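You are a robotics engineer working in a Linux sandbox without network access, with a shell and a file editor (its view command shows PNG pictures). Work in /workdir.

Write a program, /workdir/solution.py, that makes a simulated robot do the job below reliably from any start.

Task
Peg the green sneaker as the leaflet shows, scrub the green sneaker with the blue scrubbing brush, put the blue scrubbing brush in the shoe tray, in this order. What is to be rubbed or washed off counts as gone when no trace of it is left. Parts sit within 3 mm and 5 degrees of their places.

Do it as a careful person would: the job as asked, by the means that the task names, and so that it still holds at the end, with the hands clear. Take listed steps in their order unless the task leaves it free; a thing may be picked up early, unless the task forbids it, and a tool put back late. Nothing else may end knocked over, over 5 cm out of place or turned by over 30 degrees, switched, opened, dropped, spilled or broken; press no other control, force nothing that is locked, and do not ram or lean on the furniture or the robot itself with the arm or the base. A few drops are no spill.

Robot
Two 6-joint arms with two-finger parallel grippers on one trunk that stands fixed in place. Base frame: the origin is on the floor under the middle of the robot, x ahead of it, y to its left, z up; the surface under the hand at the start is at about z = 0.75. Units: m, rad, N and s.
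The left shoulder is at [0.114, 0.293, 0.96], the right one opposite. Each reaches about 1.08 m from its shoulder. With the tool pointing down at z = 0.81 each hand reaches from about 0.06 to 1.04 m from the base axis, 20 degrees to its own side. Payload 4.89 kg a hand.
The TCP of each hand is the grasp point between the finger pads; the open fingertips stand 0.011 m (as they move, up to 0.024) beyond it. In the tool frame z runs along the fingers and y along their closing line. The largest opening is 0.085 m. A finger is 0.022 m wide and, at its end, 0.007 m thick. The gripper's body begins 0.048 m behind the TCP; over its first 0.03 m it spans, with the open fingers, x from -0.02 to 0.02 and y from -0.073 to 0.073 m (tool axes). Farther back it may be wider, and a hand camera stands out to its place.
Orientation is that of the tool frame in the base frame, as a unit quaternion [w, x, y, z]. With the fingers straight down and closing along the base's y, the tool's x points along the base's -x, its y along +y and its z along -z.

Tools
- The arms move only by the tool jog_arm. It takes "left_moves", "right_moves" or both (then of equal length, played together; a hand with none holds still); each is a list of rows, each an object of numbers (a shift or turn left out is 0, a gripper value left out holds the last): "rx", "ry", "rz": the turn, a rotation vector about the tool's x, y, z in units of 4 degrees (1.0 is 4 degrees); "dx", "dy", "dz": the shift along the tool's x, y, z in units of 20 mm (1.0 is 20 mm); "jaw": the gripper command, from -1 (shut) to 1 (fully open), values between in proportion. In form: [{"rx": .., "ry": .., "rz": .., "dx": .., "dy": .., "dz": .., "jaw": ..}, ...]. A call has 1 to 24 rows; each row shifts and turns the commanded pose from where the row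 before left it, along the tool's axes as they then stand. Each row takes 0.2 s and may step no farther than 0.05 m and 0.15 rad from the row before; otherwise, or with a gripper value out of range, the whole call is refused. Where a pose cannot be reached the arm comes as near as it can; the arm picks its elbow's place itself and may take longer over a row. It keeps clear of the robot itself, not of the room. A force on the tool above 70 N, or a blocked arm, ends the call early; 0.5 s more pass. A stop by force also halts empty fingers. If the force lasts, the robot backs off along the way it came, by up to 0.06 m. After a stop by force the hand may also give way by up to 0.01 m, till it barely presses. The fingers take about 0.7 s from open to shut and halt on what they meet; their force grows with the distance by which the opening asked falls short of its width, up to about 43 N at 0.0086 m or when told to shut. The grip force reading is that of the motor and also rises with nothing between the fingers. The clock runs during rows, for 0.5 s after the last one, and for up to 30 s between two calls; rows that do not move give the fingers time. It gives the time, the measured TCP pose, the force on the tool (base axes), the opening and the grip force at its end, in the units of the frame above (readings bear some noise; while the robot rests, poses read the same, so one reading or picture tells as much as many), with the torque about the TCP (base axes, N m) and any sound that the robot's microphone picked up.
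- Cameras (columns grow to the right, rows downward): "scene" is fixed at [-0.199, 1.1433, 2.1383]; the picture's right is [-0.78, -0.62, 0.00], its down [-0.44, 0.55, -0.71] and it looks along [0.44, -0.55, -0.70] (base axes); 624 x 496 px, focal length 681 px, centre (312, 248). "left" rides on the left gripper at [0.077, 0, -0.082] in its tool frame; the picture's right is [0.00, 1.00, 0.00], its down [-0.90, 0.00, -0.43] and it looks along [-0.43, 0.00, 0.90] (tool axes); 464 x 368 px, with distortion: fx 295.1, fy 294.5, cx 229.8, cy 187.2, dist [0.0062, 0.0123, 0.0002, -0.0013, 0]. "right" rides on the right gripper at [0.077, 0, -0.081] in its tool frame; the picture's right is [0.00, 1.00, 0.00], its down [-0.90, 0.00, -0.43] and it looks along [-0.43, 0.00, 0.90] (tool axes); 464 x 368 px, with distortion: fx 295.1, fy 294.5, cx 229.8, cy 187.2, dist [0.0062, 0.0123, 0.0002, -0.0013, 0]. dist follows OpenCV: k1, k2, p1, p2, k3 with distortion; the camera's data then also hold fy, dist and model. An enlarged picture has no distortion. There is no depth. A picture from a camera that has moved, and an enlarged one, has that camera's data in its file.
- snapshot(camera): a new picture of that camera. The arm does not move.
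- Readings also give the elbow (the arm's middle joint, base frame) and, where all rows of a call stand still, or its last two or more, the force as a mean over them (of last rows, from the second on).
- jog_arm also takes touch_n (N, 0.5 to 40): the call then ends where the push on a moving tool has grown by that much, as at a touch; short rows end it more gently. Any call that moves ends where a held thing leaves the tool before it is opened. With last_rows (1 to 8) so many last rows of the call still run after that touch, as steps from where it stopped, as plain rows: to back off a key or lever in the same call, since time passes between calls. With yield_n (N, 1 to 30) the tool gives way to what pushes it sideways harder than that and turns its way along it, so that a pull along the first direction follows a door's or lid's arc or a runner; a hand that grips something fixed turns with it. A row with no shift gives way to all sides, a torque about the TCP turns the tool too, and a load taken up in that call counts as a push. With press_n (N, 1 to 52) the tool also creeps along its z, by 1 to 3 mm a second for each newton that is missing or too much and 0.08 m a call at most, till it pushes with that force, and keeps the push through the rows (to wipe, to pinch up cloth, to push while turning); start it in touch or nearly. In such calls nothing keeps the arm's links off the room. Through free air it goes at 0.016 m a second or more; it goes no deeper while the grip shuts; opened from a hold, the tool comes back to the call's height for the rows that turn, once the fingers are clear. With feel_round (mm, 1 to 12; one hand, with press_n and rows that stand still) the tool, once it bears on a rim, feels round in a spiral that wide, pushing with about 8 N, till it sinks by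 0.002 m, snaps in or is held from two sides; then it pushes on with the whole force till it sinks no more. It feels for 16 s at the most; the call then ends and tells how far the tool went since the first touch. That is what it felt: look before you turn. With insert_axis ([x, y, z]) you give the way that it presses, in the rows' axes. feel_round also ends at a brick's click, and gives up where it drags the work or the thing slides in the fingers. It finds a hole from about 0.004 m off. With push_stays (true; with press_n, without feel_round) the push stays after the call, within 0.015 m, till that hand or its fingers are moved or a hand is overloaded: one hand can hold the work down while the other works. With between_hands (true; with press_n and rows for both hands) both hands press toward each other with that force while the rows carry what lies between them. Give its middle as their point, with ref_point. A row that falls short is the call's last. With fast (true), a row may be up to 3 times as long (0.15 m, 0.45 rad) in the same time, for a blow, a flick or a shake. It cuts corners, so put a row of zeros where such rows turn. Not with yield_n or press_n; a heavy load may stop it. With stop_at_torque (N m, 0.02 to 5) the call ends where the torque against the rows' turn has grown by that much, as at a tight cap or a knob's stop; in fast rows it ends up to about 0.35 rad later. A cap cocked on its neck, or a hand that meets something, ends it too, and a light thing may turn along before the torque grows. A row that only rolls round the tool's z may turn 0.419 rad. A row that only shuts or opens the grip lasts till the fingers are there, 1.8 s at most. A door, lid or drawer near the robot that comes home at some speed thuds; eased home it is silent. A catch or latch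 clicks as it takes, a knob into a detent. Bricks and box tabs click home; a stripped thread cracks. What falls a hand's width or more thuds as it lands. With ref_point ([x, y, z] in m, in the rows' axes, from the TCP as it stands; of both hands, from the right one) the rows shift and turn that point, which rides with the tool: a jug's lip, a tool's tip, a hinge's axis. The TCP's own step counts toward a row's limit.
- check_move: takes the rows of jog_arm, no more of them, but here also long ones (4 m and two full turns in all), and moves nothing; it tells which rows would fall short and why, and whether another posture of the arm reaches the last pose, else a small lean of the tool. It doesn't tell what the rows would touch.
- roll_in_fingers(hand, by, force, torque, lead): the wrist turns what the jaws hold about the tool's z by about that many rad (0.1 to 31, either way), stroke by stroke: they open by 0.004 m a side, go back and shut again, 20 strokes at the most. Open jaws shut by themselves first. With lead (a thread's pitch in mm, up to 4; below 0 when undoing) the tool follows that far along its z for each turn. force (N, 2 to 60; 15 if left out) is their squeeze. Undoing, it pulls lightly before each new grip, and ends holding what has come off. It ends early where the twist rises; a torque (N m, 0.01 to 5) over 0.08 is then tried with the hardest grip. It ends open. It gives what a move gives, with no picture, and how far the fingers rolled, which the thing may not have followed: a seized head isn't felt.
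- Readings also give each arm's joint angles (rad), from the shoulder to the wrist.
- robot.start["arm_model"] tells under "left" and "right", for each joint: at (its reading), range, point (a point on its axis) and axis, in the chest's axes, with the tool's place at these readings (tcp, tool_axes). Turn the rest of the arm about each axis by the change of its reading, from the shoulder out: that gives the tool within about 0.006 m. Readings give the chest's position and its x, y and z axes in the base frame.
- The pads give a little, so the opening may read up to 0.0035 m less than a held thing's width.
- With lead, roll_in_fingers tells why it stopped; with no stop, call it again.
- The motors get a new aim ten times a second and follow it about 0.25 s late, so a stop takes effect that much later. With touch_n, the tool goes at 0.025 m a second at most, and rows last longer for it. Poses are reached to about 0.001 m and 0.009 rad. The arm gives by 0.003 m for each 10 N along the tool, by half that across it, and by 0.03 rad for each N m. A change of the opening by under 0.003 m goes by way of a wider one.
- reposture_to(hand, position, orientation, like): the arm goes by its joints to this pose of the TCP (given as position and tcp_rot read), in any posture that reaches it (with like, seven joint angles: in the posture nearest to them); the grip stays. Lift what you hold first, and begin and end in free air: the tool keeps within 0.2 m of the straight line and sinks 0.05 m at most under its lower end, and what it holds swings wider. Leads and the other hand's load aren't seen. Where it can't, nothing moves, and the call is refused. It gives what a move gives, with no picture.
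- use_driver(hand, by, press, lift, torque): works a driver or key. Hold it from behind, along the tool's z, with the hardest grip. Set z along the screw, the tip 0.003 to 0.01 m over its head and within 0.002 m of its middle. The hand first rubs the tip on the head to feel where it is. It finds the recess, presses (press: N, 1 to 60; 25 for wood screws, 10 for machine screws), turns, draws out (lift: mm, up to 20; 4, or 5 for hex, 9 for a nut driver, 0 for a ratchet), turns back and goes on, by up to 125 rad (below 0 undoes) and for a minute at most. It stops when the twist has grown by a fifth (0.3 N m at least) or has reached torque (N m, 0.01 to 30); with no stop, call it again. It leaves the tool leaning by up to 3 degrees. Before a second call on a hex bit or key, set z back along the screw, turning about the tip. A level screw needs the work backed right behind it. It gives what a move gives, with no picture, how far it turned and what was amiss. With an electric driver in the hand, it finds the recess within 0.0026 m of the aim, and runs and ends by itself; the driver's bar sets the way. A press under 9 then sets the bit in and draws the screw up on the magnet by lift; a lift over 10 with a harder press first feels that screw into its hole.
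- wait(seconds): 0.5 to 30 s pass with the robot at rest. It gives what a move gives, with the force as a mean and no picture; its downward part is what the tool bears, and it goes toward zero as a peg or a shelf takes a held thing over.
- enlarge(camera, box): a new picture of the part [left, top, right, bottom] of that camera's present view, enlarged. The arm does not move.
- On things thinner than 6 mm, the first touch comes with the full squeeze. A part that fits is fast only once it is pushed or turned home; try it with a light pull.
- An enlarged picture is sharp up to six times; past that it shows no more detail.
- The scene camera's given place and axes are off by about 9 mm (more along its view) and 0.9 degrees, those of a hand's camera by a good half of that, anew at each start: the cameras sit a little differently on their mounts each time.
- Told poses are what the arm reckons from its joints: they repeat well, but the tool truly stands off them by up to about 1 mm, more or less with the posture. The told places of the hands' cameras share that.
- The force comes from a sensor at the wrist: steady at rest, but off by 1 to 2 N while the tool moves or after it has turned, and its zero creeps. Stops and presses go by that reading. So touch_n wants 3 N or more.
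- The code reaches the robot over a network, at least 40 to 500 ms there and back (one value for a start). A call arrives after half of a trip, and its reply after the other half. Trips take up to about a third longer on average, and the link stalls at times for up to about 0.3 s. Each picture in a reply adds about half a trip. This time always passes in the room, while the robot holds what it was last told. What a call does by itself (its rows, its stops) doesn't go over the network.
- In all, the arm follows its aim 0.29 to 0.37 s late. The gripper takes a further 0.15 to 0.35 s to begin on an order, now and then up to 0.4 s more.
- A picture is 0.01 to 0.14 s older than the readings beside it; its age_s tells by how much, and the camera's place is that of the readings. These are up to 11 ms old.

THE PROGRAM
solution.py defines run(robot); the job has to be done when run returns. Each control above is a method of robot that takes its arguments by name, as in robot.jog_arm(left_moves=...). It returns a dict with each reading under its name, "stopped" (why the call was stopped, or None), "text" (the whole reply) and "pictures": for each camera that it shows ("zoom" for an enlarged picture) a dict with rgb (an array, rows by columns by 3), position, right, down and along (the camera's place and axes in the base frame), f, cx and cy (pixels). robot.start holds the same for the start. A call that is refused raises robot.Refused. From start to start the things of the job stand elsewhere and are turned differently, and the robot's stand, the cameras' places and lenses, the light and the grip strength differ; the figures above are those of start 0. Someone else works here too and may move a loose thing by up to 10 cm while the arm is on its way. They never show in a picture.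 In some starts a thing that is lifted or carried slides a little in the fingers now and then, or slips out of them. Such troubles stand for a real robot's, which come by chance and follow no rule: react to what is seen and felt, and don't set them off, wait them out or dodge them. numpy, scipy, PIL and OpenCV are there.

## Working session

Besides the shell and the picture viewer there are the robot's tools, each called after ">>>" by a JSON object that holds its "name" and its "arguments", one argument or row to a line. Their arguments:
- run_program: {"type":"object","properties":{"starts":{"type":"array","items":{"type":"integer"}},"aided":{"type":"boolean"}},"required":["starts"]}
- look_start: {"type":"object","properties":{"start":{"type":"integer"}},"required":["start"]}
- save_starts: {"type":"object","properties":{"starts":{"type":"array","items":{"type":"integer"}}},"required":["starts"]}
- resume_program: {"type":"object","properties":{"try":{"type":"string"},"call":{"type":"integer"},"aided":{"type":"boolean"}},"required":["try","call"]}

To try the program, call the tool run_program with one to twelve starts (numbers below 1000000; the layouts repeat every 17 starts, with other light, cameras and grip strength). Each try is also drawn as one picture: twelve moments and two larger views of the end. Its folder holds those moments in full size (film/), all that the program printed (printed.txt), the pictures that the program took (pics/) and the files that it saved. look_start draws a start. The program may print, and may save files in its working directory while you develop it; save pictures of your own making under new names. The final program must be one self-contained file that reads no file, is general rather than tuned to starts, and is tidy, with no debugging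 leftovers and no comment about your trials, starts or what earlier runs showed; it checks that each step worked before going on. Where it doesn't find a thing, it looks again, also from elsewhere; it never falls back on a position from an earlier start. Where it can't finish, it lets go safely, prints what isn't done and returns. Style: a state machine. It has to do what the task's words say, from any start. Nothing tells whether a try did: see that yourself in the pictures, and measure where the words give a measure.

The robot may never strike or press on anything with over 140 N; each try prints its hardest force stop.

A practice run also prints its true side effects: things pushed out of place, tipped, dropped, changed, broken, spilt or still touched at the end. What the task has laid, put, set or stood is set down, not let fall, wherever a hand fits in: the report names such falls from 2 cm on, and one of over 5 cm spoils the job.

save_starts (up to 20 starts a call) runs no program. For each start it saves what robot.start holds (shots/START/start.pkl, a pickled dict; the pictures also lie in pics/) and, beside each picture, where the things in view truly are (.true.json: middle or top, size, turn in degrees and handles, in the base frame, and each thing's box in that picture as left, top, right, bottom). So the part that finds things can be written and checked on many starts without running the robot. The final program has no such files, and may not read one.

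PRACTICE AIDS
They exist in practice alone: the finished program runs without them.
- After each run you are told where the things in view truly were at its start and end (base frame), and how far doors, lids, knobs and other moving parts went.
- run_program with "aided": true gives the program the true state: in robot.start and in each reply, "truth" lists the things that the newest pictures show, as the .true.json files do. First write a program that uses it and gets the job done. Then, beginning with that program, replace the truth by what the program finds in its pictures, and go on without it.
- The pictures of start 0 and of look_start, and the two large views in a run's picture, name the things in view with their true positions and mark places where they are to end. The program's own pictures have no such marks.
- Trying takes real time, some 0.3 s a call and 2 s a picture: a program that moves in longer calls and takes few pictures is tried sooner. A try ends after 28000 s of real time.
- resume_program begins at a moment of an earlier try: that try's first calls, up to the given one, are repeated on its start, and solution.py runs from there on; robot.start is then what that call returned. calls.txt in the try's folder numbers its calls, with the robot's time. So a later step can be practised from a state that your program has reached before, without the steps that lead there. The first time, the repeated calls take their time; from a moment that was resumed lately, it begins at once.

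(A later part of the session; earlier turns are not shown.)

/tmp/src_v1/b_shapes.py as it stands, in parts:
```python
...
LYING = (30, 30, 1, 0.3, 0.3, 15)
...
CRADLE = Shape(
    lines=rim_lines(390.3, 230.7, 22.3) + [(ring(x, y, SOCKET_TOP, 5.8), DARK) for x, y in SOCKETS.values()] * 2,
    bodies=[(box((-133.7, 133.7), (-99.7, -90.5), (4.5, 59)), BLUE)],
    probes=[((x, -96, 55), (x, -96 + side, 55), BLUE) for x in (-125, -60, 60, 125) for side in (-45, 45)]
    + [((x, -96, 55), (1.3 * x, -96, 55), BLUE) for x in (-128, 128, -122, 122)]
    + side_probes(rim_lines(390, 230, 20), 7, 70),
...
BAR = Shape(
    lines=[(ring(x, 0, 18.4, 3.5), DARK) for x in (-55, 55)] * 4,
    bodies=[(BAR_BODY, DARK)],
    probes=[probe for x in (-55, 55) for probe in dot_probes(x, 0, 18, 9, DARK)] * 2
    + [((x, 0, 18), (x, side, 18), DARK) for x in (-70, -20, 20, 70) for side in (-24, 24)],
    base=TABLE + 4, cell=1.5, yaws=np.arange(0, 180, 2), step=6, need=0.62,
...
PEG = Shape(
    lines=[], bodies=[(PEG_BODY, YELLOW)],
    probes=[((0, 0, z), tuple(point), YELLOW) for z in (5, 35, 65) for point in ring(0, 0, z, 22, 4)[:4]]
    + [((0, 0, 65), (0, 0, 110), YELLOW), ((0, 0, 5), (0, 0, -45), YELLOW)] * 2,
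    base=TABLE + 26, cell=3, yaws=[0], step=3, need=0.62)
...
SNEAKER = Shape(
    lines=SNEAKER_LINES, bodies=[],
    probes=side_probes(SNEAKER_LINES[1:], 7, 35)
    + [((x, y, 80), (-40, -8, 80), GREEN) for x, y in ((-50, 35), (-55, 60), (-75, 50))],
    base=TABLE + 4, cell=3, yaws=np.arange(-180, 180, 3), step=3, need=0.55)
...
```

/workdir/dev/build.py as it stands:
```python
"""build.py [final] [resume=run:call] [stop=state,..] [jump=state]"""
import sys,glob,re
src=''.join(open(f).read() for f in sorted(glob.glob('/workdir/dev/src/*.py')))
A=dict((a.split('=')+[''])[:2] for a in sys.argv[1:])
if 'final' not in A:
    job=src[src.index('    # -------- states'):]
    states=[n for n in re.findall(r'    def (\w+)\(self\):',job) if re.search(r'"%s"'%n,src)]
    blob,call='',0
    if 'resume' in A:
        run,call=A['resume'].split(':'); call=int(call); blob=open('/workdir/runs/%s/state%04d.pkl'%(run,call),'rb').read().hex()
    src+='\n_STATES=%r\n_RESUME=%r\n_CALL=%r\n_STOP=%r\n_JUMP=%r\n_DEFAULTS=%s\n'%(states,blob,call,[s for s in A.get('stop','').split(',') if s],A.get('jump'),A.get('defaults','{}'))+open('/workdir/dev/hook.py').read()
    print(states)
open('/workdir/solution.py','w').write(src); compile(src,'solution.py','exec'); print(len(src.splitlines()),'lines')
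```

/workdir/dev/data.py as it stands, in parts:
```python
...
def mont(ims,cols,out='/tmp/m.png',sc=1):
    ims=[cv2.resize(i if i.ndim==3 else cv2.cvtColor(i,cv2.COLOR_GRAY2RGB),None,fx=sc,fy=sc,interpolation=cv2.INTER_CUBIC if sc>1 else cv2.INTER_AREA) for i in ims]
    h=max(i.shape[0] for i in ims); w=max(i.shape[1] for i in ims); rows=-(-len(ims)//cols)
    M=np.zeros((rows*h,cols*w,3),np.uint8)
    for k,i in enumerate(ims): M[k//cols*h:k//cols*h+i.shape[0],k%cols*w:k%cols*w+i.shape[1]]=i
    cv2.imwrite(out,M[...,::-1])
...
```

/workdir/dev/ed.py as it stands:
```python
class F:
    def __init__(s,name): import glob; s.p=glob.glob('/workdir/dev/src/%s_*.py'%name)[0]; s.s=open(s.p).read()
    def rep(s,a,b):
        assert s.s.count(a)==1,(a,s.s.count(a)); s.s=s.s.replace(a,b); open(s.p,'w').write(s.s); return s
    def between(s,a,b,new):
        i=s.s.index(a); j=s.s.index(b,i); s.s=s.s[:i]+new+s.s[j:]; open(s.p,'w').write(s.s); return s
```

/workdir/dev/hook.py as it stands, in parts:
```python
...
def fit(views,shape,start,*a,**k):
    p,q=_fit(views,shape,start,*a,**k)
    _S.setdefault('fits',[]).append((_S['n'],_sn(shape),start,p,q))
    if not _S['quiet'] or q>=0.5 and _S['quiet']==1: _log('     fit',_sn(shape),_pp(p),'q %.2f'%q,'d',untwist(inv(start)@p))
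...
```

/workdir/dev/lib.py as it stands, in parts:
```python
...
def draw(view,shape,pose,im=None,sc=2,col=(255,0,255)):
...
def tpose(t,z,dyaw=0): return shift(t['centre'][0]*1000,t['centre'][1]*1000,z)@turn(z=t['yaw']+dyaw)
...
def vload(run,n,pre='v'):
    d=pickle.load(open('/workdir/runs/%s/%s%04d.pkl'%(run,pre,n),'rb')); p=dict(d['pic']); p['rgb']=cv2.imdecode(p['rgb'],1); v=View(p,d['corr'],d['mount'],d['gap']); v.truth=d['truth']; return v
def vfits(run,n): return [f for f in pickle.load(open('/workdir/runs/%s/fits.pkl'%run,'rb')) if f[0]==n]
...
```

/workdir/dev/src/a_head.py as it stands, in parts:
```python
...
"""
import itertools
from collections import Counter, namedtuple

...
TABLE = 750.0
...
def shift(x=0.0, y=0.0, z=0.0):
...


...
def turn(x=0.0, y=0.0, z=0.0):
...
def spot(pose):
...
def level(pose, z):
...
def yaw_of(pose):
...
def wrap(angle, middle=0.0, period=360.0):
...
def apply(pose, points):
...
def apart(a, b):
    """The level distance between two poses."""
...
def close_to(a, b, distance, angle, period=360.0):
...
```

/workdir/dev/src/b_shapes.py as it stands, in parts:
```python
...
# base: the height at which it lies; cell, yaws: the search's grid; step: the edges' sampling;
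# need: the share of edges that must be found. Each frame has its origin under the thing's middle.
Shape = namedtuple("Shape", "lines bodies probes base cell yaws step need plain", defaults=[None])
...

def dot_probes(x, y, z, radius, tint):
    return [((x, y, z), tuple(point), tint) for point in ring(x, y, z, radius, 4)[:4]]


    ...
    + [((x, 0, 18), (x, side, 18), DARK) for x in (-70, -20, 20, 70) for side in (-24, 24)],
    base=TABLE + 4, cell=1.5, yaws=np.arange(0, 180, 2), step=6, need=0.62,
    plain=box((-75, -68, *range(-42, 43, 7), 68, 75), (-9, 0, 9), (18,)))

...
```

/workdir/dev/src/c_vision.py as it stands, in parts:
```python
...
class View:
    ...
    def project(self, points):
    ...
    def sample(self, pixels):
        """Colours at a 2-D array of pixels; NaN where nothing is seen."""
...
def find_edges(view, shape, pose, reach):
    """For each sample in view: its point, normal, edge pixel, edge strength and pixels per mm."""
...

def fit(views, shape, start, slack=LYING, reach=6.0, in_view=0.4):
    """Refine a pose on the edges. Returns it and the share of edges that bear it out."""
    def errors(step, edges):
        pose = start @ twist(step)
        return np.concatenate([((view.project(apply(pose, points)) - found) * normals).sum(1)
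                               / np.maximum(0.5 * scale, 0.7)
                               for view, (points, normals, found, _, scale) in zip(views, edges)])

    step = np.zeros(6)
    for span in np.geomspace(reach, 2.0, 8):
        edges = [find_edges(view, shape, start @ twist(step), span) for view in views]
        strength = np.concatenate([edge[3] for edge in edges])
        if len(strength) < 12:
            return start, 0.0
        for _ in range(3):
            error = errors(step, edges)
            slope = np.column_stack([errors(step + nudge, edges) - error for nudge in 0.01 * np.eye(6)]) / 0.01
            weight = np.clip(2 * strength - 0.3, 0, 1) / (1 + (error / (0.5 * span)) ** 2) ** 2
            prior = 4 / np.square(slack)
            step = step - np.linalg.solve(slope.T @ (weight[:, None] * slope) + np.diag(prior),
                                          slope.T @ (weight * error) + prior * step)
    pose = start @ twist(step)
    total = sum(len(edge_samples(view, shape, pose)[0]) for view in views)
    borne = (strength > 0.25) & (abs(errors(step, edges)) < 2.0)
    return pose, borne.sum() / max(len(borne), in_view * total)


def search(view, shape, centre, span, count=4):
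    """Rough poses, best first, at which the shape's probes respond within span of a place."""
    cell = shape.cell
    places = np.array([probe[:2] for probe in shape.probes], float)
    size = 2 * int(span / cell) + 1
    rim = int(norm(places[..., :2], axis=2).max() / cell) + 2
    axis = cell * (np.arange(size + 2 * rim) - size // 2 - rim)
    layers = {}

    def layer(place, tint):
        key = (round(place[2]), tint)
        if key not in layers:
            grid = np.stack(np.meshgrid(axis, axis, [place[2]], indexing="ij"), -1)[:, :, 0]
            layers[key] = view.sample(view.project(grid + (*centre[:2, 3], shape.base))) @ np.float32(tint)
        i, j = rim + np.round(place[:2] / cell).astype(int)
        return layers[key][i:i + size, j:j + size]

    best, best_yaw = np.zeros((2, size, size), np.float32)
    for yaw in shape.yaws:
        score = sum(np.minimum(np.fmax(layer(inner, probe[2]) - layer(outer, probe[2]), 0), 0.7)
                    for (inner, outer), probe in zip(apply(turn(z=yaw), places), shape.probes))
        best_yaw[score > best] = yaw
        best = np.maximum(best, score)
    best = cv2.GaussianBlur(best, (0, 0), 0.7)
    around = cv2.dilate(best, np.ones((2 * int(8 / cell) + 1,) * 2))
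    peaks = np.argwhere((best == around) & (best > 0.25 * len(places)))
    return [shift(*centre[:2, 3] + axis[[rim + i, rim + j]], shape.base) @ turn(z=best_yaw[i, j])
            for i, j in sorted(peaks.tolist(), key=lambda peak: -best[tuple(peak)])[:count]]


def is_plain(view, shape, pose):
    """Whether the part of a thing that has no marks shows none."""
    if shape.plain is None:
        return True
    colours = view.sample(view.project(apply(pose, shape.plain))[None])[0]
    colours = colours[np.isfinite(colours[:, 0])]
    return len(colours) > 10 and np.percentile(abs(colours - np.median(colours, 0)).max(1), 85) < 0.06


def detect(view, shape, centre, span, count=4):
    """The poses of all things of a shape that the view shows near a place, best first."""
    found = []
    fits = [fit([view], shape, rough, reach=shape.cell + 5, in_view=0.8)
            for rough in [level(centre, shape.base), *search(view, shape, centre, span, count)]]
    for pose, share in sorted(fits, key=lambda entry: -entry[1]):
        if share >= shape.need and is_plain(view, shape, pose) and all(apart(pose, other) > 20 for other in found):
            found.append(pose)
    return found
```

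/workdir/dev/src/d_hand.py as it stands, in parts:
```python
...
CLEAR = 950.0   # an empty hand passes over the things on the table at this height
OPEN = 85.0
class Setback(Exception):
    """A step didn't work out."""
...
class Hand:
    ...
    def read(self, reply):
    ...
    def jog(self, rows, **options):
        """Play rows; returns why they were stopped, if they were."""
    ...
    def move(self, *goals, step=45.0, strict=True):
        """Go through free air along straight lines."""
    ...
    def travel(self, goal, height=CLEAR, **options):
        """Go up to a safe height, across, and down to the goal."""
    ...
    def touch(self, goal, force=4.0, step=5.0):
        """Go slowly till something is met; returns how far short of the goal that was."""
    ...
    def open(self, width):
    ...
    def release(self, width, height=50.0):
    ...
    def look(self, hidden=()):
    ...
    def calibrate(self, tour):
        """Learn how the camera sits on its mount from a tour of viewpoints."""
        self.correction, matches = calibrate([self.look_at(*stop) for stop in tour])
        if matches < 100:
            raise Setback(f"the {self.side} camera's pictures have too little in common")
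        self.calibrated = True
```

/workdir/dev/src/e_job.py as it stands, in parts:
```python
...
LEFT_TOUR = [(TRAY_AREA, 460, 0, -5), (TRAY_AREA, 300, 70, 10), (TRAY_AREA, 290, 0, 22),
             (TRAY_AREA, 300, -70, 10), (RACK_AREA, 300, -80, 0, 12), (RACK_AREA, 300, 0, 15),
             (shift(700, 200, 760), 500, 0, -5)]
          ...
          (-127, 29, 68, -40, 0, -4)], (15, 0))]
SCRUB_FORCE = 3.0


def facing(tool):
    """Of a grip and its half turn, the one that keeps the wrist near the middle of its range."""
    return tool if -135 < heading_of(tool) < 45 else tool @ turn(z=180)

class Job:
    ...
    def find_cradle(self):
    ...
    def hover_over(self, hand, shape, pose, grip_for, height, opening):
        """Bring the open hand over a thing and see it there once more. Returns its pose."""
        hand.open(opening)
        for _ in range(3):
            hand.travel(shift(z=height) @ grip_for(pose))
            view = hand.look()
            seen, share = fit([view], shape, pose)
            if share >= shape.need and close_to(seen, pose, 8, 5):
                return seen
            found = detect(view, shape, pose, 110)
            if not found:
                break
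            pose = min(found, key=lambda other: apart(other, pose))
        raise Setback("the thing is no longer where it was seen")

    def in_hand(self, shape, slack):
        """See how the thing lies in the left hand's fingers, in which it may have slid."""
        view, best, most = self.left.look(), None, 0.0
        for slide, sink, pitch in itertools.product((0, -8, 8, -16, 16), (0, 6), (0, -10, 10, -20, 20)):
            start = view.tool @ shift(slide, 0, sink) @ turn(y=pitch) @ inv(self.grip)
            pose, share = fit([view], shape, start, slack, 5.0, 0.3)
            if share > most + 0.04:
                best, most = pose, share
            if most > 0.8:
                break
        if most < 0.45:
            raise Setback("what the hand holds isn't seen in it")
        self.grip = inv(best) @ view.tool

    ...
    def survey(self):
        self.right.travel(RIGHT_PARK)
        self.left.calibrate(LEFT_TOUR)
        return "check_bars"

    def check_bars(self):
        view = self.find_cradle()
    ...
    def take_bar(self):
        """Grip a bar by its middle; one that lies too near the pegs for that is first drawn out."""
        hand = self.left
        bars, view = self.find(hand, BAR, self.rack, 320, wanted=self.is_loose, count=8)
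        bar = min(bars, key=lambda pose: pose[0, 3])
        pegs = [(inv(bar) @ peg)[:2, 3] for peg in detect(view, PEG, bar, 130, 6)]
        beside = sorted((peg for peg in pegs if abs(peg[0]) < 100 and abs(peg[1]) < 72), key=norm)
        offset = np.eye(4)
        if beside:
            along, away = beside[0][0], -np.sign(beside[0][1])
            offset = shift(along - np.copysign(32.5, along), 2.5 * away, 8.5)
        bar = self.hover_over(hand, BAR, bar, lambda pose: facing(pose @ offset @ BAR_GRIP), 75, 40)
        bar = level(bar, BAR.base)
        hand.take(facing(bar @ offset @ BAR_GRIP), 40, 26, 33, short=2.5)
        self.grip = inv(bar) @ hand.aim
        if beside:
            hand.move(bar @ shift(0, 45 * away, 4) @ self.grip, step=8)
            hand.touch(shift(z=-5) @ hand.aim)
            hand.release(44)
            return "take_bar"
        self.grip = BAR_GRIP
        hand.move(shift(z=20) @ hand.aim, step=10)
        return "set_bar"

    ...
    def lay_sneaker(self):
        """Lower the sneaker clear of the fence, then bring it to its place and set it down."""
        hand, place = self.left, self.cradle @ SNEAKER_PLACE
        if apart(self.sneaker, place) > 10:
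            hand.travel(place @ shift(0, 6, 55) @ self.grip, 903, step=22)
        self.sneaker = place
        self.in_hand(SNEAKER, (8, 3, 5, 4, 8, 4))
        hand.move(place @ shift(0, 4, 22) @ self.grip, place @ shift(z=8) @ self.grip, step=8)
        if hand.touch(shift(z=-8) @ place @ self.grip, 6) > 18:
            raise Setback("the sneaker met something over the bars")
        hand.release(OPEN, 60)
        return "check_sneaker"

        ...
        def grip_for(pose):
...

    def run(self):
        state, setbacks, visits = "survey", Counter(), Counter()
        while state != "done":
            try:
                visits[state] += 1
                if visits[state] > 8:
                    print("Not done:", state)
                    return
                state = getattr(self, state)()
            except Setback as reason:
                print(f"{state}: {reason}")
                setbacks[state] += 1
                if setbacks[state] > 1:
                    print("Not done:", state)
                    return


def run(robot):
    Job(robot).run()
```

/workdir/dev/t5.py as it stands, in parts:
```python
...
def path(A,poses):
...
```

```bash
cd /workdir/dev; python - <<'E'
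exec(open('/workdir/dev/ed.py').read())
c=F('c')
c.between('def search(','    cell = shape.cell','''def search(view, shape, centre, span):
    """Rough poses, best first, at which the shape's probes respond within span of a place."""
''')
c.between('    return [shift(*centre[:2, 3] + axis','def is_plain','''    for i, j in sorted(peaks.tolist(), key=lambda peak: -best[tuple(peak)]):
        pose = shift(*centre[:2, 3] + axis[[rim + i, rim + j]], shape.base) @ turn(z=best_yaw[i, j])
        if is_plain(view, shape, pose):
            yield pose


''')
c.between('    fits = [fit([view], shape, rough','    for pose, share in sorted','''    roughs = [level(centre, shape.base), *itertools.islice(search(view, shape, centre, span), count)]
    fits = [fit([view], shape, rough, reach=shape.cell + 5, in_view=0.8) for rough in roughs]
''')
c.rep('def fit(views, shape, start, slack=LYING, reach','def fit(views, shape, start, slack=None, reach')
c.rep('prior = 4 / np.square(slack)','prior = 4 / np.square(slack or shape.slack)')
b=F('b')
b.between('# need: the share','def dot_probes','''# need: the share of edges that must be found; plain: points of one colour; slack: how far a fit may
# leave its start, as shifts and turns in the thing's axes. A thing's origin is under its middle.
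Shape = namedtuple("Shape", "lines bodies probes base cell yaws step need plain slack",
                   defaults=[None, (30, 30, 1, 0.3, 0.3, 15)])


''')
b.rep('''(-9, 0, 9), (18,)))''','''(-9, 0, 9), (18,)),
    slack=(30, 30, 4, 0.3, 0.3, 15))''')
E
cat > u5.py <<'E'
from lib import *
import re
what=sys.argv[1]; shape,name,dy,per={'bar':(BAR,'rest bar',90,180),'cradle':(CRADLE,'scrubbing cradle',0,360),'peg':(PEG,'holding peg',0,1)}[what]
rng=np.random.default_rng(0); res=[]
for run in sorted(sum([glob.glob('/workdir/runs/%s_*'%p) for p in sys.argv[2].split(',')],[])):
    run=os.path.basename(run)
    for f in sorted(glob.glob('/workdir/runs/%s/v*.pkl'%run)):
        n=int(f[-8:-4])
        if n<16: continue
        v=vload(run,n)
        if v.gap<35: continue
        T=[t for t in v.truth if t['name']==name]
        P=[tpose(t,t['centre'][2]*1000-{'bar':9,'cradle':29,'peg':26}[what],dy) for t in T]
        ends={'bar':[(-55,0,18),(55,0,18)],'cradle':[(0,0,0)],'peg':[(0,0,0),(0,0,60)]}[what]
        vis=[p for p in P if np.isfinite(v.sample(v.project(apply(p,ends))[None])).all()]
        if not vis or (what=='cradle' and v.tool[2,3]<980): continue
        c=spot(vis[0])@shift(*rng.uniform(-60,60,2)); t0=time.time()
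        R=[level(c,shape.base),*itertools.islice(search(v,shape,c,150),5)]
        Fs=sorted([fit([v],shape,r,reach=shape.cell+5,in_view=0.8) for r in R],key=lambda e:-e[1]); Fs=[f for f in Fs if is_plain(v,shape,f[0])]
        s=''
        for p in vis:
            if abs(p-c)[:2,3].max()>140: continue
            g=[f for f in Fs if close_to(f[0],p,6,5 if per>1 else 9,per)]
            if g: e=np.r_[(g[0][0]-p)[:3,3],wrap(yaw_of(g[0][0])-yaw_of(p),0,per)]; res.append(np.r_[e,g[0][1]])
            if not g or g[0][1]<shape.need+0.05: s+=' [%s at %s]'%('%.2f'%g[0][1] if g else 'MISS',p[:3,3].round())
        bad=[f for f in Fs if all(apart(f[0],p)>=20 for p in P) and f[1]>shape.need-0.2]
        if bad: s+=' false %.2f at %s'%(bad[0][1],bad[0][0][:3,3].round())
        if s: print(run,n,'z',round(v.tool[2,3]),s)
res=np.array(res); print(len(res),'mean',res.mean(0),'std',res.std(0),'max',abs(res).max(0),'minq',res[:,4].min())
E
time python u5.py bar 019,021
```

```text
Traceback (most recent call last):
  File "/workdir/dev/u5.py", line 11, in <module>
    if v.gap<35: continue
       ^^^^^
AttributeError: 'View' object has no attribute 'gap'

real	0m0.563s
user	0m0.572s
sys	0m0.089s
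```

```bash
cd /workdir/dev; sed -i "s/v.truth=d\['truth'\]; return v/v.truth=d['truth']; v.gap=d['gap']; return v/" lib.py; time python u5.py bar 019,021
```

```text
019_start34 43 z 856  false 0.48 at [854. 102. 751.]
019_start35 19 z 998  false 0.48 at [742. 314. 750.]
019_start36 41 z 856  false 0.43 at [901. -39. 752.]
019_start36 50 z 856  false 0.43 at [903. -39. 752.]
021_start38 19 z 1085  false 0.54 at [639.  66. 753.]
021_start38 24 z 864  false 0.45 at [784.   5. 752.]
021_start38 43 z 856  false 0.42 at [692. 226. 754.]
021_start43 19 z 1086  false 0.46 at [720. 356. 753.]
021_start43 24 z 857  false 0.45 at [796. 379. 752.]
021_start43 83 z 891  [MISS at [551. 115. 754.]]
021_start43 84 z 891  [MISS at [551. 115. 754.]]
021_start45 22 z 864  [MISS at [823. 170. 754.]]
021_start45 31 z 998  [0.65 at [733. 174. 750.]]
021_start45 47 z 1002  [MISS at [733. 174. 750.]]
021_start45 54 z 854  [0.65 at [733. 174. 750.]] false 0.42 at [726.  68. 752.]
021_start45 56 z 997  [0.63 at [733. 174. 750.]]
021_start45 61 z 856  [MISS at [733. 174. 750.]]
021_start53 19 z 996  false 0.46 at [901. -37. 756.]
021_start53 38 z 997  false 0.47 at [884. -41. 753.]
021_start53 41 z 864  false 0.43 at [900. -39. 754.]
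021_start53 79 z 890  [MISS at [654. -77. 754.]]
021_start53 80 z 890  [MISS at [654. -77. 754.]]
85 mean [ 0.31 -0.18 -0.39 -0.03  0.85] std [0.65 0.7  1.16 0.35 0.07] max [2.23 2.47 3.19 1.12 1.  ] minq 0.6323529411764706
real	0m23.942s
user	0m23.570s
sys	0m0.219s
```

```bash
cd /workdir/dev; cat > /tmp/a.py <<'E'
exec(open('/workdir/dev/lib.py').read())
ims=[]
for r,n,p in (('021_start45',22,shift(823,170,754)@turn(z=87)),('021_start45',61,shift(733,174,750)@turn(z=88)),('021_start45',47,shift(733,174,750)@turn(z=88)),('021_start45',56,shift(733,174,750)@turn(z=88))):
    v=vload(r,n); P,q=fit([v],BAR,p,in_view=0.8)
    col=v.sample(v.project(apply(P,BAR.plain))[None])[0]; col=col[np.isfinite(col[:,0])]
    e=find_edges(v,BAR,P,2.0); hole=(abs(abs(e[0][:,0])-55)<4)&(abs(e[0][:,1])<4)
    print(n,q,P[:3,3],'plain',len(col),np.percentile(abs(col-np.median(col,0)).max(1),85),'holes',hole.sum(),np.percentile(e[3][hole],[10,50,90]),'outline',np.percentile(e[3][~hole],[10,50,90]))
    R=list(itertools.islice(search(v,BAR,spot(p)@shift(20,20),100),8)); print([ (r[:2,3].round().tolist(),round(yaw_of(r))) for r in R])
    ims.append(draw(v,BAR,P,sc=1.4))
mont(ims,2)
E
python /tmp/a.py
```

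```text
22 0.7843137254901961 [823.12 169.42 750.23] plain 51 0.014954418 holes 128 [1.07 1.16 1.38] outline [0.   0.24 0.73]
[]
61 0.6617647058823529 [733.62 173.92 746.95] plain 51 0.01684773 holes 128 [1.11 1.22 1.48] outline [0.   0.05 1.  ]
[([846.0, 206.0], 88), ([654.0, 130.0], 88)]
47 0.8764044943820225 [733.95 175.05 747.07] plain 30 0.016060902 holes 120 [0.94 1.01 1.06] outline [0.23 0.89 2.51]
[([730.0, 173.0], 88), ([658.0, 184.0], 50), ([657.0, 154.0], 132)]
56 0.6519607843137255 [734.19 174.24 748.71] plain 51 0.016101792 holes 128 [0.96 1.1  1.2 ] outline [0.   0.05 1.08]
[([734.0, 174.0], 88)]
```

View /tmp/m.png

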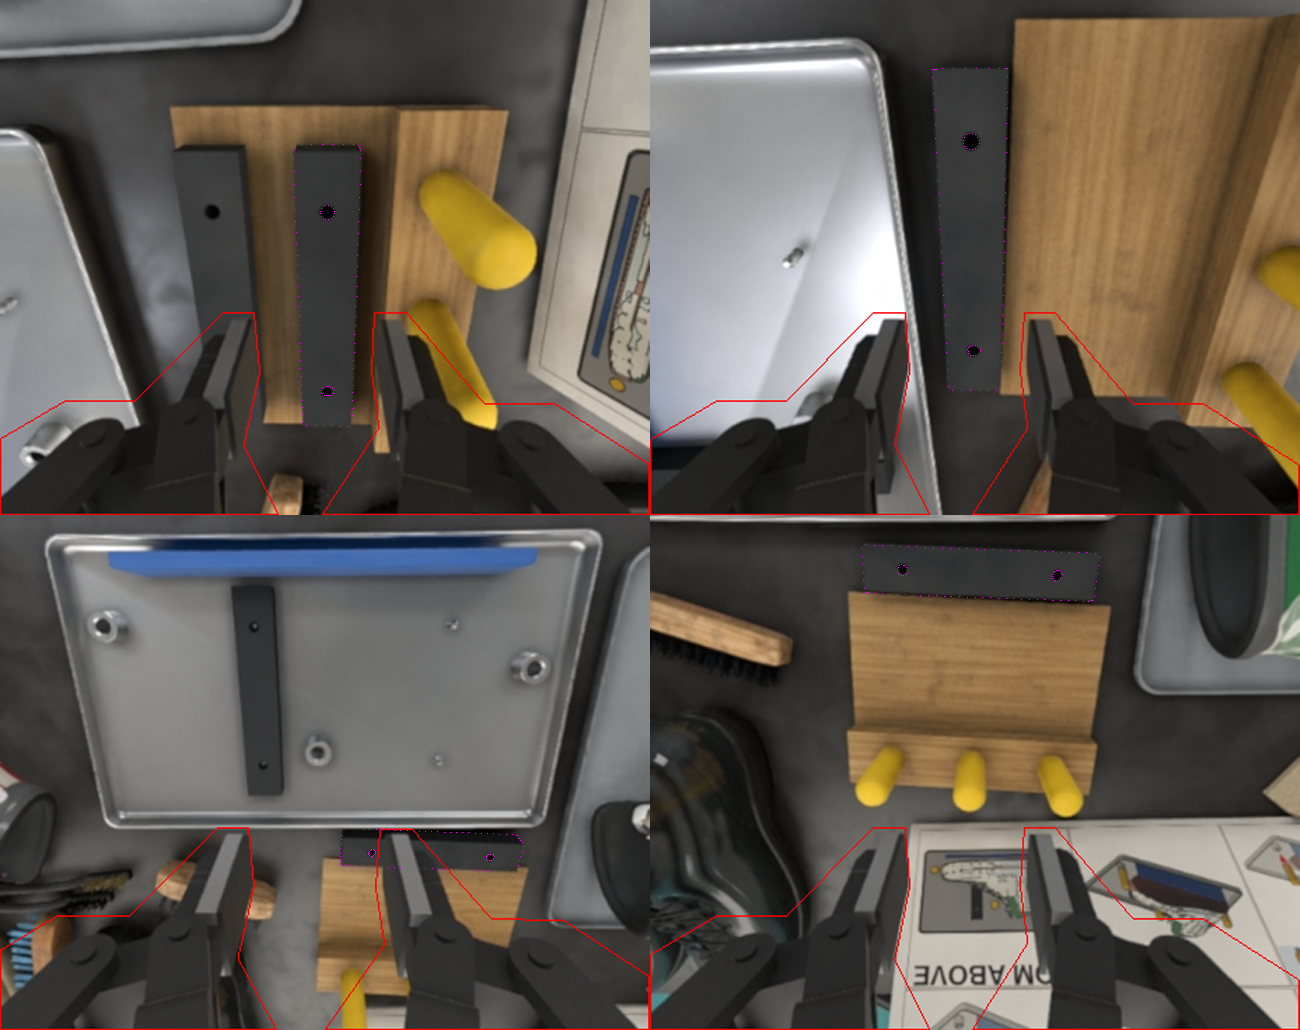

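```bash
cd /workdir/dev; python - <<'E'
exec(open('/workdir/dev/ed.py').read())
F('b').rep('step=6, need=0.62,','step=6, need=0.6,')
d=F('d')
d.rep('''        self.calibrated = True
''','''        self.calibrated = True

    def correct_height(self, error):
        """The tour leaves the camera's place along the fingers in doubt; a known height settles it."""
        self.correction = inv(self.mount) @ shift(z=error) @ self.mount @ self.correction
''')
e=F('e')
e.between('        hand.open(opening)\n        for _ in range(3):','    def in_hand','''        hand.open(opening)
        hand.travel(shift(z=height) @ grip_for(pose))
        seen, share = fit([hand.look()], shape, pose)
        if share < shape.need or not close_to(seen, pose, 8, 10):
            raise Setback("the thing is no longer where it was seen")
        return seen

''')
e.rep('def in_hand(self, shape, slack):','def in_hand(self, shape, slack, in_view=0.3):')
e.rep('slack, 5.0, 0.3)','slack, 5.0, in_view)')
e.rep('''        self.left.calibrate(LEFT_TOUR)
''','''        self.left.calibrate(LEFT_TOUR)
        self.find_cradle()
        self.left.correct_height(self.cradle[2, 3] - TABLE)
''')
e.rep('wanted=self.is_loose, count=8)','wanted=self.is_loose)')
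e.rep('shift(0, 45 * away, 4)','shift(0, 40 * away, 4)')
e.between('        self.in_hand(SNEAKER','        hand.release(OPEN, 60)','''        self.in_hand(SNEAKER, (8, 3, 5, 4, 8, 4), 0.07)
        if hand.aim[2, 3] > (place @ self.grip)[2, 3] + 35:
            hand.move(place @ shift(0, 4, 45) @ self.grip, step=10)
            hand.touch(place @ shift(0, 4, 22) @ self.grip, 5)
        hand.move(place @ shift(z=10) @ self.grip, step=8)
        if hand.touch(shift(z=-8) @ place @ self.grip, 7) > 16:
            raise Setback("the sneaker met something over the bars")
''')
e.rep('''        hand.travel(place @ shift(0, 6, 55) @ self.grip, 903, step=22)''','''        hand.travel(place @ shift(0, 8, 75) @ self.grip, 910, step=22)''')
e.between('    def run(self):','def run(robot)','''    # -------- running

    def back_off(self):
        """After a setback, see what the hands still hold and lift them clear."""
        for hand in (self.right, self.left):
            with contextlib.suppress(Setback):
                hand.jog([{}])
            if not hand.holding and hand.pose[2, 3] < CLEAR:
                with contextlib.suppress(Setback):
                    hand.move(shift(z=40) @ hand.aim, step=15)

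    def run(self):
        state, setbacks, visits = "survey", Counter(), Counter()
        while state != "done":
            try:
                visits[state] += 1
                if visits[state] > 8:
                    print("Not done:", state)
                    return
                state = getattr(self, state)()
            except Setback as reason:
                print(f"{state}: {reason}")
                setbacks[state] += 1
                if setbacks[state] > 1:
                    print("Not done:", state)
                    return
                self.back_off()
                if not (self.left.holding or self.right.holding):
                    state = EMPTY_HANDED.get(state, state)


''')
e.rep('''SCRUB_FORCE = 3.0
''','''SCRUB_FORCE = 3.0

# Where to go on after a setback that leaves the hands empty.
EMPTY_HANDED = {"set_bar": "check_bars", "take_sneaker": "check_sneaker", "lay_sneaker": "check_sneaker",
                "set_peg": "check_pegs", "hand_over": "take_brush", "scrub": "take_brush", "inspect": "take_brush"}
''')
F('a').rep('import itertools\n','import contextlib\nimport itertools\n')
E
grep -n "910" src/e_job.py; python build.py stop=take_brush
```

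```text
205:            hand.travel(place @ shift(0, 8, 75) @ self.grip, 910, step=22)
['survey', 'check_bars', 'take_bar', 'set_bar', 'check_sneaker', 'take_sneaker', 'lay_sneaker', 'check_pegs', 'take_peg', 'set_peg', 'take_brush', 'hand_over', 'scrub', 'inspect', 'stow']
1028 lines
```

>>> {"name": "run_program", "arguments": {
  "starts": [43,45,53,38],
  "aided": true
}}

```text
start 43: the program ran to its end; ended at 168 s after 94 calls; force stops 0; side effects: none; picture: runs/022_start43/film.png
truly, at the start (base frame, m): scrubbing cradle middle [0.551, 0.167, 0.779], turned -90.0 degrees; rest bar middle [0.727, 0.246, 0.763], turned -176.0 degrees; rest bar middle [0.795, 0.27, 0.763], turned 1.0 degrees; holding peg middle [0.847, 0.336, 0.802], turned -89.0 degrees; holding peg middle [0.847, 0.271, 0.802], turned -89.0 degrees; holding peg middle [0.848, 0.206, 0.802], turned -89.0 degrees; green sneaker middle [0.593, 0.52, 0.804], turned -1.0 degrees; blue scrubbing brush middle [0.539, -0.353, 0.765], turned -111.0 degrees; soap pump middle [0.649, -0.448, 0.912], slid to -0.0 (shut 0.0, open 0.01); pump top middle [0.648, -0.444, 0.823], turned -90.0 degrees; red water dipper middle [0.564, -0.599, 0.812], turned -113.0 degrees; soap pump bottle middle [0.648, -0.444, 0.813], turned -90.0 degrees; white spray cap middle [0.739, -0.482, 0.867], turned -102.0 degrees; white cleaner spray button middle [0.742, -0.439, 0.856], slid to -0.0 (shut 0.0, open 0.004); clear spray cap middle [0.742, -0.439, 0.848], turned -90.0 degrees; waterproofing spray can middle [0.739, -0.482, 0.805], turned -102.0 degrees
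truly, at the end (base frame, m): scrubbing cradle middle [0.551, 0.167, 0.779], turned -90.0 degrees; rest bar middle [0.551, 0.116, 0.763], turned -90.0 degrees; rest bar middle [0.553, 0.287, 0.769], turned -58.0 degrees; holding peg middle [0.847, 0.336, 0.802], turned -89.0 degrees; holding peg middle [0.848, 0.271, 0.802], turned -89.0 degrees; holding peg middle [0.848, 0.206, 0.802], turned -89.0 degrees; green sneaker middle [0.593, 0.52, 0.804], turned -1.0 degrees; blue scrubbing brush middle [0.539, -0.353, 0.765], turned -111.0 degrees; soap pump middle [0.649, -0.448, 0.912], slid to -0.0 (shut 0.0, open 0.01); black-bristled shoe brush middle [0.731, 0.069, 0.768], turned -108.0 degrees; peg board middle [0.796, 0.27, 0.763], turned -89.0 degrees; pump top middle [0.648, -0.444, 0.823], turned -90.0 degrees; left black boot middle [0.926, 0.053, 0.835], turned 1.0 degrees; soap pump bottle middle [0.648, -0.444, 0.813], turned -90.0 degrees; red water dipper middle [0.564, -0.599, 0.812], turned -113.0 degrees; white spray cap middle [0.739, -0.482, 0.867], turned -102.0 degrees
truly, parts that move: soap pump slides from 0 (shut) to 10 (open) mm: -0 at the start, -0 to -0 on the way, -0 at the end; white cleaner spray button slides from 0 (shut) to 4 (open) mm: -0 at the start, -0 to -0 on the way, -0 at the end
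set_bar: the left hand lost what it held
take_bar: what was looked for wasn't seen
take_bar: what was looked for wasn't seen
Not done: take_bar

start 45: the program ran to its end; ended at 133 s after 63 calls; force stops 0; side effects: cradle bar1 is still touched; cradle bar0 is still touched; picture: runs/022_start45/film.png
truly, at the start (base frame, m): scrubbing cradle middle [0.588, 0.075, 0.779], turned -90.0 degrees; rest bar middle [0.769, 0.173, 0.763], turned -3.0 degrees; rest bar middle [0.823, 0.17, 0.763], turned -3.0 degrees; holding peg middle [0.878, 0.231, 0.802], turned -93.0 degrees; holding peg middle [0.875, 0.167, 0.802], turned -93.0 degrees; holding peg middle [0.871, 0.102, 0.802], turned -93.0 degrees; green sneaker middle [0.652, 0.401, 0.804], turned 180.0 degrees; blue scrubbing brush middle [0.594, -0.424, 0.765], turned -86.0 degrees; new stud middle [0.578, 0.573, 0.776], turned -90.0 degrees; shoe tray middle [0.651, 0.402, 0.756], turned 90.0 degrees; new stud middle [0.632, 0.573, 0.776], turned -90.0 degrees; new stud middle [0.578, 0.627, 0.776], turned -90.0 degrees; stud block middle [0.605, 0.6, 0.759], turned -90.0 degrees; new stud middle [0.632, 0.627, 0.776], turned -90.0 degrees
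truly, at the end (base frame, m): scrubbing cradle middle [0.588, 0.075, 0.779], turned -90.0 degrees; rest bar middle [0.615, 0.049, 0.773], turned 85.0 degrees; rest bar middle [0.589, 0.024, 0.784], turned 89.0 degrees; holding peg middle [0.879, 0.231, 0.802], turned -93.0 degrees; holding peg middle [0.875, 0.167, 0.802], turned -93.0 degrees; holding peg middle [0.871, 0.102, 0.802], turned -93.0 degrees; green sneaker middle [0.652, 0.401, 0.804], turned 180.0 degrees; blue scrubbing brush middle [0.594, -0.424, 0.765], turned -86.0 degrees; black-bristled shoe brush middle [0.781, -0.031, 0.768], turned -108.0 degrees; brass wire brush middle [0.772, -0.201, 0.76], turned -83.0 degrees; peg board middle [0.823, 0.17, 0.763], turned -93.0 degrees; black detail brush middle [0.795, -0.224, 0.76], turned -85.0 degrees; soap pump middle [0.699, -0.548, 0.912], slid to -0.0 (shut 0.0, open 0.01); pump top middle [0.698, -0.544, 0.823], turned -90.0 degrees; blue-bristled block brush middle [0.858, -0.217, 0.767], turned 170.0 degrees; right red sneaker middle [0.735, -0.297, 0.801], turned -41.0 degrees
truly, parts that move: soap pump slides from 0 (shut) to 10 (open) mm: -0 at the start, -0 to -0 on the way, -0 at the end
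set_bar: the left hand lost what it held
set_bar: the part doesn't go home
Not done: set_bar

start 53: the program ran to its end; ended at 362 s after 196 calls; force stops 0; side effects: none; picture: runs/022_start53/film.png
truly, at the start (base frame, m): scrubbing cradle middle [0.656, -0.026, 0.779], turned -92.0 degrees; rest bar middle [0.831, 0.07, 0.763], turned 0.0 degrees; rest bar middle [0.885, 0.07, 0.763], turned 0.0 degrees; holding peg middle [0.937, 0.135, 0.802], turned -90.0 degrees; holding peg middle [0.937, 0.07, 0.802], turned -90.0 degrees; holding peg middle [0.937, 0.005, 0.802], turned -90.0 degrees; green sneaker middle [0.71, 0.296, 0.804], turned 0.0 degrees; blue scrubbing brush middle [0.609, -0.554, 0.765], turned -101.0 degrees; new stud middle [0.628, 0.473, 0.776], turned -90.0 degrees; new stud middle [0.628, 0.527, 0.776], turned -90.0 degrees; new stud middle [0.682, 0.473, 0.776], turned -90.0 degrees; stud block middle [0.655, 0.5, 0.759], turned -90.0 degrees; new stud middle [0.682, 0.527, 0.776], turned -90.0 degrees; shoe tray middle [0.71, 0.295, 0.756], turned -90.0 degrees; black-bristled shoe brush middle [0.831, -0.131, 0.768], turned -108.0 degrees; rugby boot middle [0.67, 0.742, 0.859], turned -90.0 degrees
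truly, at the end (base frame, m): scrubbing cradle middle [0.652, -0.026, 0.779], turned -92.0 degrees; rest bar middle [0.651, -0.077, 0.763], turned 88.0 degrees; rest bar middle [0.654, 0.075, 0.763], turned 89.0 degrees; holding peg middle [0.588, -0.232, 0.778], turned 177.0 degrees; holding peg middle [0.697, -0.031, 0.801], turned 148.0 degrees; green sneaker middle [0.648, -0.023, 0.822], turned -90.0 degrees; blue scrubbing brush middle [0.609, -0.554, 0.765], turned -101.0 degrees; peg board middle [0.885, 0.07, 0.763], turned -90.0 degrees; shoe tray middle [0.709, 0.297, 0.756], turned -90.0 degrees; cradle leaflet middle [1.073, 0.194, 0.883], turned -89.0 degrees; black-bristled shoe brush middle [0.831, -0.131, 0.768], turned -108.0 degrees; beige rag middle [0.942, 0.444, 0.765], its own corners [[0.95, 0.466, 0.753], [1.07, 0.462, 0.777], [0.898, 0.31, 0.771], [0.843, 0.529, 0.757]], 54% lying open; left black boot middle [1.026, -0.147, 0.835], turned 1.0 degrees; right red sneaker middle [0.785, -0.397, 0.801], turned -41.0 degrees; soap pump middle [0.749, -0.648, 0.912], slid to -0.0 (shut 0.0, open 0.01); pump top middle [0.748, -0.644, 0.823], turned -90.0 degrees
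truly, parts that move: soap pump slides from 0 (shut) to 10 (open) mm: -0 at the start, -0 to -0 on the way, -0 at the end
set_peg: the part doesn't go home
take_peg: the thing is no longer where it was seen
take_peg: the thing is no longer where it was seen
Not done: take_peg

start 38: the program ran to its end; ended at 392 s after 206 calls; force stops 0; side effects: none; picture: runs/022_start38/film.png
truly, at the start (base frame, m): scrubbing cradle middle [0.565, 0.015, 0.779], turned -90.0 degrees; rest bar middle [0.729, 0.118, 0.763], turned 0.0 degrees; rest bar middle [0.783, 0.118, 0.763], turned 0.0 degrees; holding peg middle [0.835, 0.183, 0.802], turned -90.0 degrees; holding peg middle [0.835, 0.118, 0.802], turned -90.0 degrees; holding peg middle [0.836, 0.053, 0.802], turned -90.0 degrees; green sneaker middle [0.593, 0.352, 0.804], turned 2.0 degrees; blue scrubbing brush middle [0.523, -0.496, 0.765], turned -111.0 degrees; shoe tray middle [0.593, 0.352, 0.756], turned -88.0 degrees; new stud middle [0.528, 0.523, 0.776], turned -90.0 degrees; new stud middle [0.582, 0.523, 0.776], turned -90.0 degrees; new stud middle [0.528, 0.577, 0.776], turned -90.0 degrees; stud block middle [0.555, 0.55, 0.759], turned -90.0 degrees; new stud middle [0.582, 0.577, 0.776], turned -90.0 degrees; worn stud middle [0.543, 0.713, 0.91], turned -90.0 degrees; worn stud middle [0.593, 0.713, 0.91], turned -90.0 degrees
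truly, at the end (base frame, m): scrubbing cradle middle [0.565, 0.015, 0.779], turned -90.0 degrees; rest bar middle [0.565, -0.036, 0.763], turned 90.0 degrees; rest bar middle [0.565, 0.115, 0.763], turned 90.0 degrees; holding peg middle [0.51, -0.149, 0.8], turned -171.0 degrees; holding peg middle [0.61, 0.01, 0.801], turned 149.0 degrees; holding peg middle [0.543, 0.178, 0.8], turned -166.0 degrees; green sneaker middle [0.561, 0.02, 0.822], turned -88.0 degrees; blue scrubbing brush middle [0.523, -0.496, 0.765], turned -111.0 degrees; shoe tray top [0.592, 0.354, 0.754], turned -88.0 degrees; soap pump middle [0.649, -0.598, 0.912], slid to -0.0 (shut 0.0, open 0.01); right red sneaker middle [0.685, -0.347, 0.801], turned -41.0 degrees; pump top middle [0.648, -0.594, 0.823], turned -90.0 degrees; black-bristled shoe brush middle [0.731, -0.081, 0.768], turned -108.0 degrees; soap pump bottle middle [0.648, -0.594, 0.813], turned -90.0 degrees; clear spray cap middle [0.742, -0.589, 0.848], turned -90.0 degrees; white spray cap middle [0.739, -0.632, 0.867], turned -102.0 degrees
truly, parts that move: soap pump slides from 0 (shut) to 10 (open) mm: -0 at the start, -0 to -0 on the way, -0 at the end
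```

```bash
cd /workdir/dev; ./lg 022_start45 16 50 | grep -v "fit PEG" | grep -v "q 0.[0-5]" ; echo; ./lg 022_start43 52 66 | grep -v "fit PEG" | grep -v "q 0.[0-5]"; grep -h "leaves\|left the\|slip" ../runs/022_start4*/log.txt | cut -c1-300 | head
```

```text
 16 27.7 jog l 5 [ 626.8 68.3 1017.8] F [0.2,-0.2,0.5] M [0.02,0.01,0.0] gap 0.0853 0.1 
 17 27.7 fit CRADLE (587.8 75.7 747.2 | yaw -90.0 tilt 0.2) q 0.89 d [-1.7 -2.2 -2.8 0.2 0. 0. ]
 17 27.7 STATE check_bars
 18 29.6 jog l 1 [ 604.3 74.9 1004. ] F [0.3,0.1,0.3] M [-0.01,0.05,-0.02] gap 0.0853 0.1 
 19 29.6 fit CRADLE (588.0 75.6 750.1 | yaw -90.0 tilt 0.2) q 0.91 d [0.1 0.1 0.1 0.2 0.1 0. ]
 19 29.6 fit CRADLE (588.0 75.6 750.1 | yaw -90.0 tilt 0.2) q 0.91 d [ 0.1 -3.9 0.1 0.2 0.1 0. ]
 19 29.6 STATE take_bar
 20 32.6 jog l 6 [841.4 169.1 998.2] F [0.2,-1.0,0.7] M [0.11,0.03,-0.02] gap 0.0853 0.0 
 21 32.6 fit BAR (823.2 170.2 753.0 | yaw 86.7 tilt 0.0) q 0.86 d [ 0.3 -0.2 -1. 0. 0. 0.7]
 21 32.6 fit BAR (769.6 173.6 753.0 | yaw 86.6 tilt 0.0) q 0.79 d [ 0.7 -0.6 -1. 0. 0. 0.6]
 22 35.2 jog l 1 -0.05882352941176472 [841.4 169.2 997.8] F [0.2,-0.3,0.9] M [0.02,0.0,0.0] gap 0.0405 0.2 
 23 39.1 jog l 15 [769.8 173.7 855.2] F [4.8,-1.5,0.2] M [0.23,0.59,-0.06] gap 0.0405 0.0 
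 24 39.1 fit BAR (769.0 172.7 753.3 | yaw 86.8 tilt 0.0) q 0.77 d [-1. 0.6 0.3 -0. -0. 0.3]
 25 40.9 jog l 2 [769.6 172.5 821. ] F [4.8,-2.0,0.0] M [0.31,0.58,-0.02] gap 0.0405 0.1 
 26 43.6 jog l 8 {'touch_n': 5} [769.2 172.9 781.2] F [-0.2,0.2,-0.5] M [-0.02,0.0,-0.02] gap 0.0405 0.1 
 27 45.2 jog l 1 -1.0 [769.3 173.1 781.4] F [1.3,-0.6,-0.9] M [0.07,0.18,-0.04] gap 0.03 42.3 
 28 46.8 jog l 3 [769.2 173.2 801.4] F [0.0,0.2,-2.3] M [-0.02,0.02,-0.04] gap 0.03 42.1 
 28 46.8 STATE set_bar
 29 52.0 jog l 22 [588.5 24.2 853. ] F [-4.0,1.3,0.2] M [-0.24,-0.46,0.03] gap 0.0 29.8 row 22 (left hand): the held thing left the tool {'heard': 'thud','stopped in row 22 (left hand)': 'th
 29 52.0 SETBACK the left hand lost what it held
 30 53.2 jog r 1 [ 480.2 -399.7 1080.5] F [0.3,-0.8,-0.2] M [0.11,0.04,0.02] gap 0.0853 0.1 
 31 54.3 jog l 1 [588.3 24.5 852.8] F [-4.7,1.8,-0.3] M [-0.29,-0.55,0.01] gap 0.0 29.5 
 32 55.8 jog l 3 [588.4 24.5 892.8] F [-4.8,1.7,0.1] M [-0.27,-0.59,0.01] gap 0.0 29.3 
 32 55.8 STATE check_bars
 33 57.5 jog l 4 [ 604.9 74.5 1007.6] F [-4.4,1.8,0.9] M [-0.3,-0.55,0.04] gap 0.0 29.4 
 34 57.5 fit CRADLE (587.9 75.9 750.0 | yaw -90.0 tilt 0.1) q 0.90 d [-0.3 -0. 0. 0.1 0. -0. ]
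 34 57.5 fit CRADLE (587.9 75.9 750.0 | yaw -90.0 tilt 0.1) q 0.90 d [-0.3 -4. 0. 0.1 0. 0. ]
 34 57.5 STATE take_bar
 35 60.3 jog l 6 [841.3 169.6 997.6] F [-4.7,1.2,0.3] M [-0.21,-0.57,0.05] gap 0.0 29.5 
 36 60.3 fit BAR (823.6 170.2 752.7 | yaw 86.6 tilt 0.0) q 0.86 d [ 0.2 -0.6 -1.3 0. -0. 0.6]
 37 62.9 jog l 1 -0.05882352941176472 [841. 169.7 997.1] F [-5.0,0.8,0.6] M [-0.17,-0.61,0.03] gap 0.04 0.0 
 38 66.6 jog l 14 [822.9 203.3 863.2] F [0.1,-0.3,-0.2] M [0.05,0.01,-0.01] gap 0.04 0.1 
 39 66.6 fit BAR (823.1 169.3 752.3 | yaw 86.7 tilt 0.0) q 0.84 d [-0.9 0.5 -0.4 -0. 0. 0.1]
 40 68.3 jog l 2 [822.1 202.1 829.5] F [-0.7,-0.3,0.1] M [0.05,-0.08,-0.01] gap 0.04 0.1 
 41 70.8 jog l 8 {'touch_n': 5} [822.2 202.9 789.4] F [0.5,-0.1,-0.2] M [0.04,0.07,-0.01] gap 0.04 0.1 
 42 72.5 jog l 1 -1.0 [822.4 202.9 789.9] F [1.0,0.6,1.1] M [-0.23,0.07,0.04] gap 0.03 42.7 
 43 74.6 jog l 6 [781.5 205.3 793.8] F [0.5,0.1,-1.3] M [0.07,0.08,-0.02] gap 0.03 42.5 
 44 75.9 jog l 2 {'touch_n': 4.0} [781.6 205.4 789.9] F [-0.2,-0.5,0.9] M [-0.03,0.04,0.01] gap 0.03 43.0 
 45 77.5 jog l 1 0.03529411764705892 [781.8 205.4 788.9] F [0.3,-0.4,-0.1] M [0.02,0.03,0.01] gap 0.044 0.0 
 46 79.2 jog l 4 [781.6 205.4 839. ] F [0.0,-0.5,-0.7] M [0.03,0.0,0.0] gap 0.044 0.0 
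 46 79.2 STATE take_bar
 47 83.2 jog l 15 [841.7 167.8 996.8] F [-4.5,1.0,0.8] M [-0.23,-0.54,0.07] gap 0.044 0.0 
 48 83.2 fit BAR (781.7 172.9 753.0 | yaw 87.4 tilt 0.0) q 0.97 d [-0.1 -0.7 -1. 0. 0. 1.4]
 49 85.7 jog l 1 -0.05882352941176472 [841.7 168.3 996.4] F [-4.4,1.5,0.6] M [-0.29,-0.51,0.08] gap 0.04 0.0 
 50 89.7 jog l 15 [782.1 172.7 854.8] F [0.2,0.1,-0.7] M [-0.05,0.03,0.02] gap 0.04 0.2 

 52 95.2 jog l 1 0.03529411764705892 [752.8 237.6 788.6] F [-0.2,0.0,0.5] M [-0.01,-0.01,0.03] gap 0.0444 0.0 
 53 97.0 jog l 4 [752.5 238.5 838.2] F [0.2,-0.5,-0.5] M [0.07,0.02,-0.02] gap 0.0444 0.0 
 53 97.0 STATE take_bar
 54 101.1 jog l 15 [842.5 171.4 996.9] F [-1.5,0.9,0.9] M [-0.18,-0.11,0.13] gap 0.0444 0.0 
 55 101.1 fit BAR (753.1 270.1 752.5 | yaw 89.2 tilt 0.0) q 0.92 d [ 1.1 0.9 -1.5 -0. 0. -0.8]
 56 103.7 jog l 1 -0.05882352941176472 [842.5 171.5 996.8] F [-1.1,1.1,0.5] M [-0.2,-0.08,0.14] gap 0.0403 0.0 
 57 107.7 jog l 15 [753.7 270.7 854.6] F [0.0,-0.8,1.0] M [0.1,0.0,-0.01] gap 0.0403 0.1 
 58 107.7 fit BAR (753.2 268.8 753.2 | yaw 89.3 tilt 0.0) q 0.91 d [-1.4 -0.1 0.7 0. -0. 0.1]
 59 109.7 jog l 2 [752.9 268.8 821. ] F [-0.5,-0.3,0.2] M [0.03,-0.06,-0.01] gap 0.0403 0.0 
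 60 112.3 jog l 8 {'touch_n': 5} [753.8 268.5 780.9] F [-0.6,0.1,0.1] M [-0.04,-0.07,0.01] gap 0.0403 0.0 
 61 114.1 jog l 1 -1.0 [753.8 268.6 780.8] F [0.0,0.1,0.7] M [-0.03,0.03,0.0] gap 0.03 21.5 
 62 115.7 jog l 3 [753.4 268.7 800.6] F [-0.2,0.0,-1.1] M [-0.01,-0.01,0.0] gap 0.03 21.4 
 62 115.7 STATE set_bar
 63 121.6 jog l 22 [550.3 267.6 814.9] F [-0.9,0.7,0.9] M [-0.17,-0.05,0.17] gap 0.0 15.4 row 22 (left hand): the held thing left the tool {'stopped in row 22 (left hand)': 'the held thing l
 63 121.6 SETBACK the left hand lost what it held
 64 122.8 jog r 1 [ 480.3 -399.6 1080. ] F [-0.5,-0.3,-0.2] M [0.05,-0.08,-0.01] gap 0.0851 0.0 
 65 124.0 jog l 1 [550.3 267.6 814.8] F [-1.2,0.5,0.5] M [-0.14,-0.07,0.15] gap 0.0 15.6 
 66 125.6 jog l 3 [550.1 267.6 855.1] F [-0.4,1.1,-0.4] M [-0.24,0.02,0.13] gap 0.0 15.7 
 66 125.6 STATE check_bars
  63  121.6    jog l 22   [550.3 267.6 814.9] F [-0.9, 0.7, 0.9] M [-0.17, -0.05, 0.17] gap 0.0 15.4 row 22 (left hand): the held thing left the tool {'stopped in row 22 (left hand)': 'the held thing left the tool; the commanded pose is now the '}
  29   52.0    jog l 22   [588.5  24.2 853. ] F [-4.0, 1.3, 0.2] M [-0.24, -0.46, 0.03] gap 0.0 29.8 row 22 (left hand): the held thing left the tool {'heard': 'thud', 'stopped in row 22 (left hand)': 'the held thing left the tool; the commanded pose is now the '}
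```

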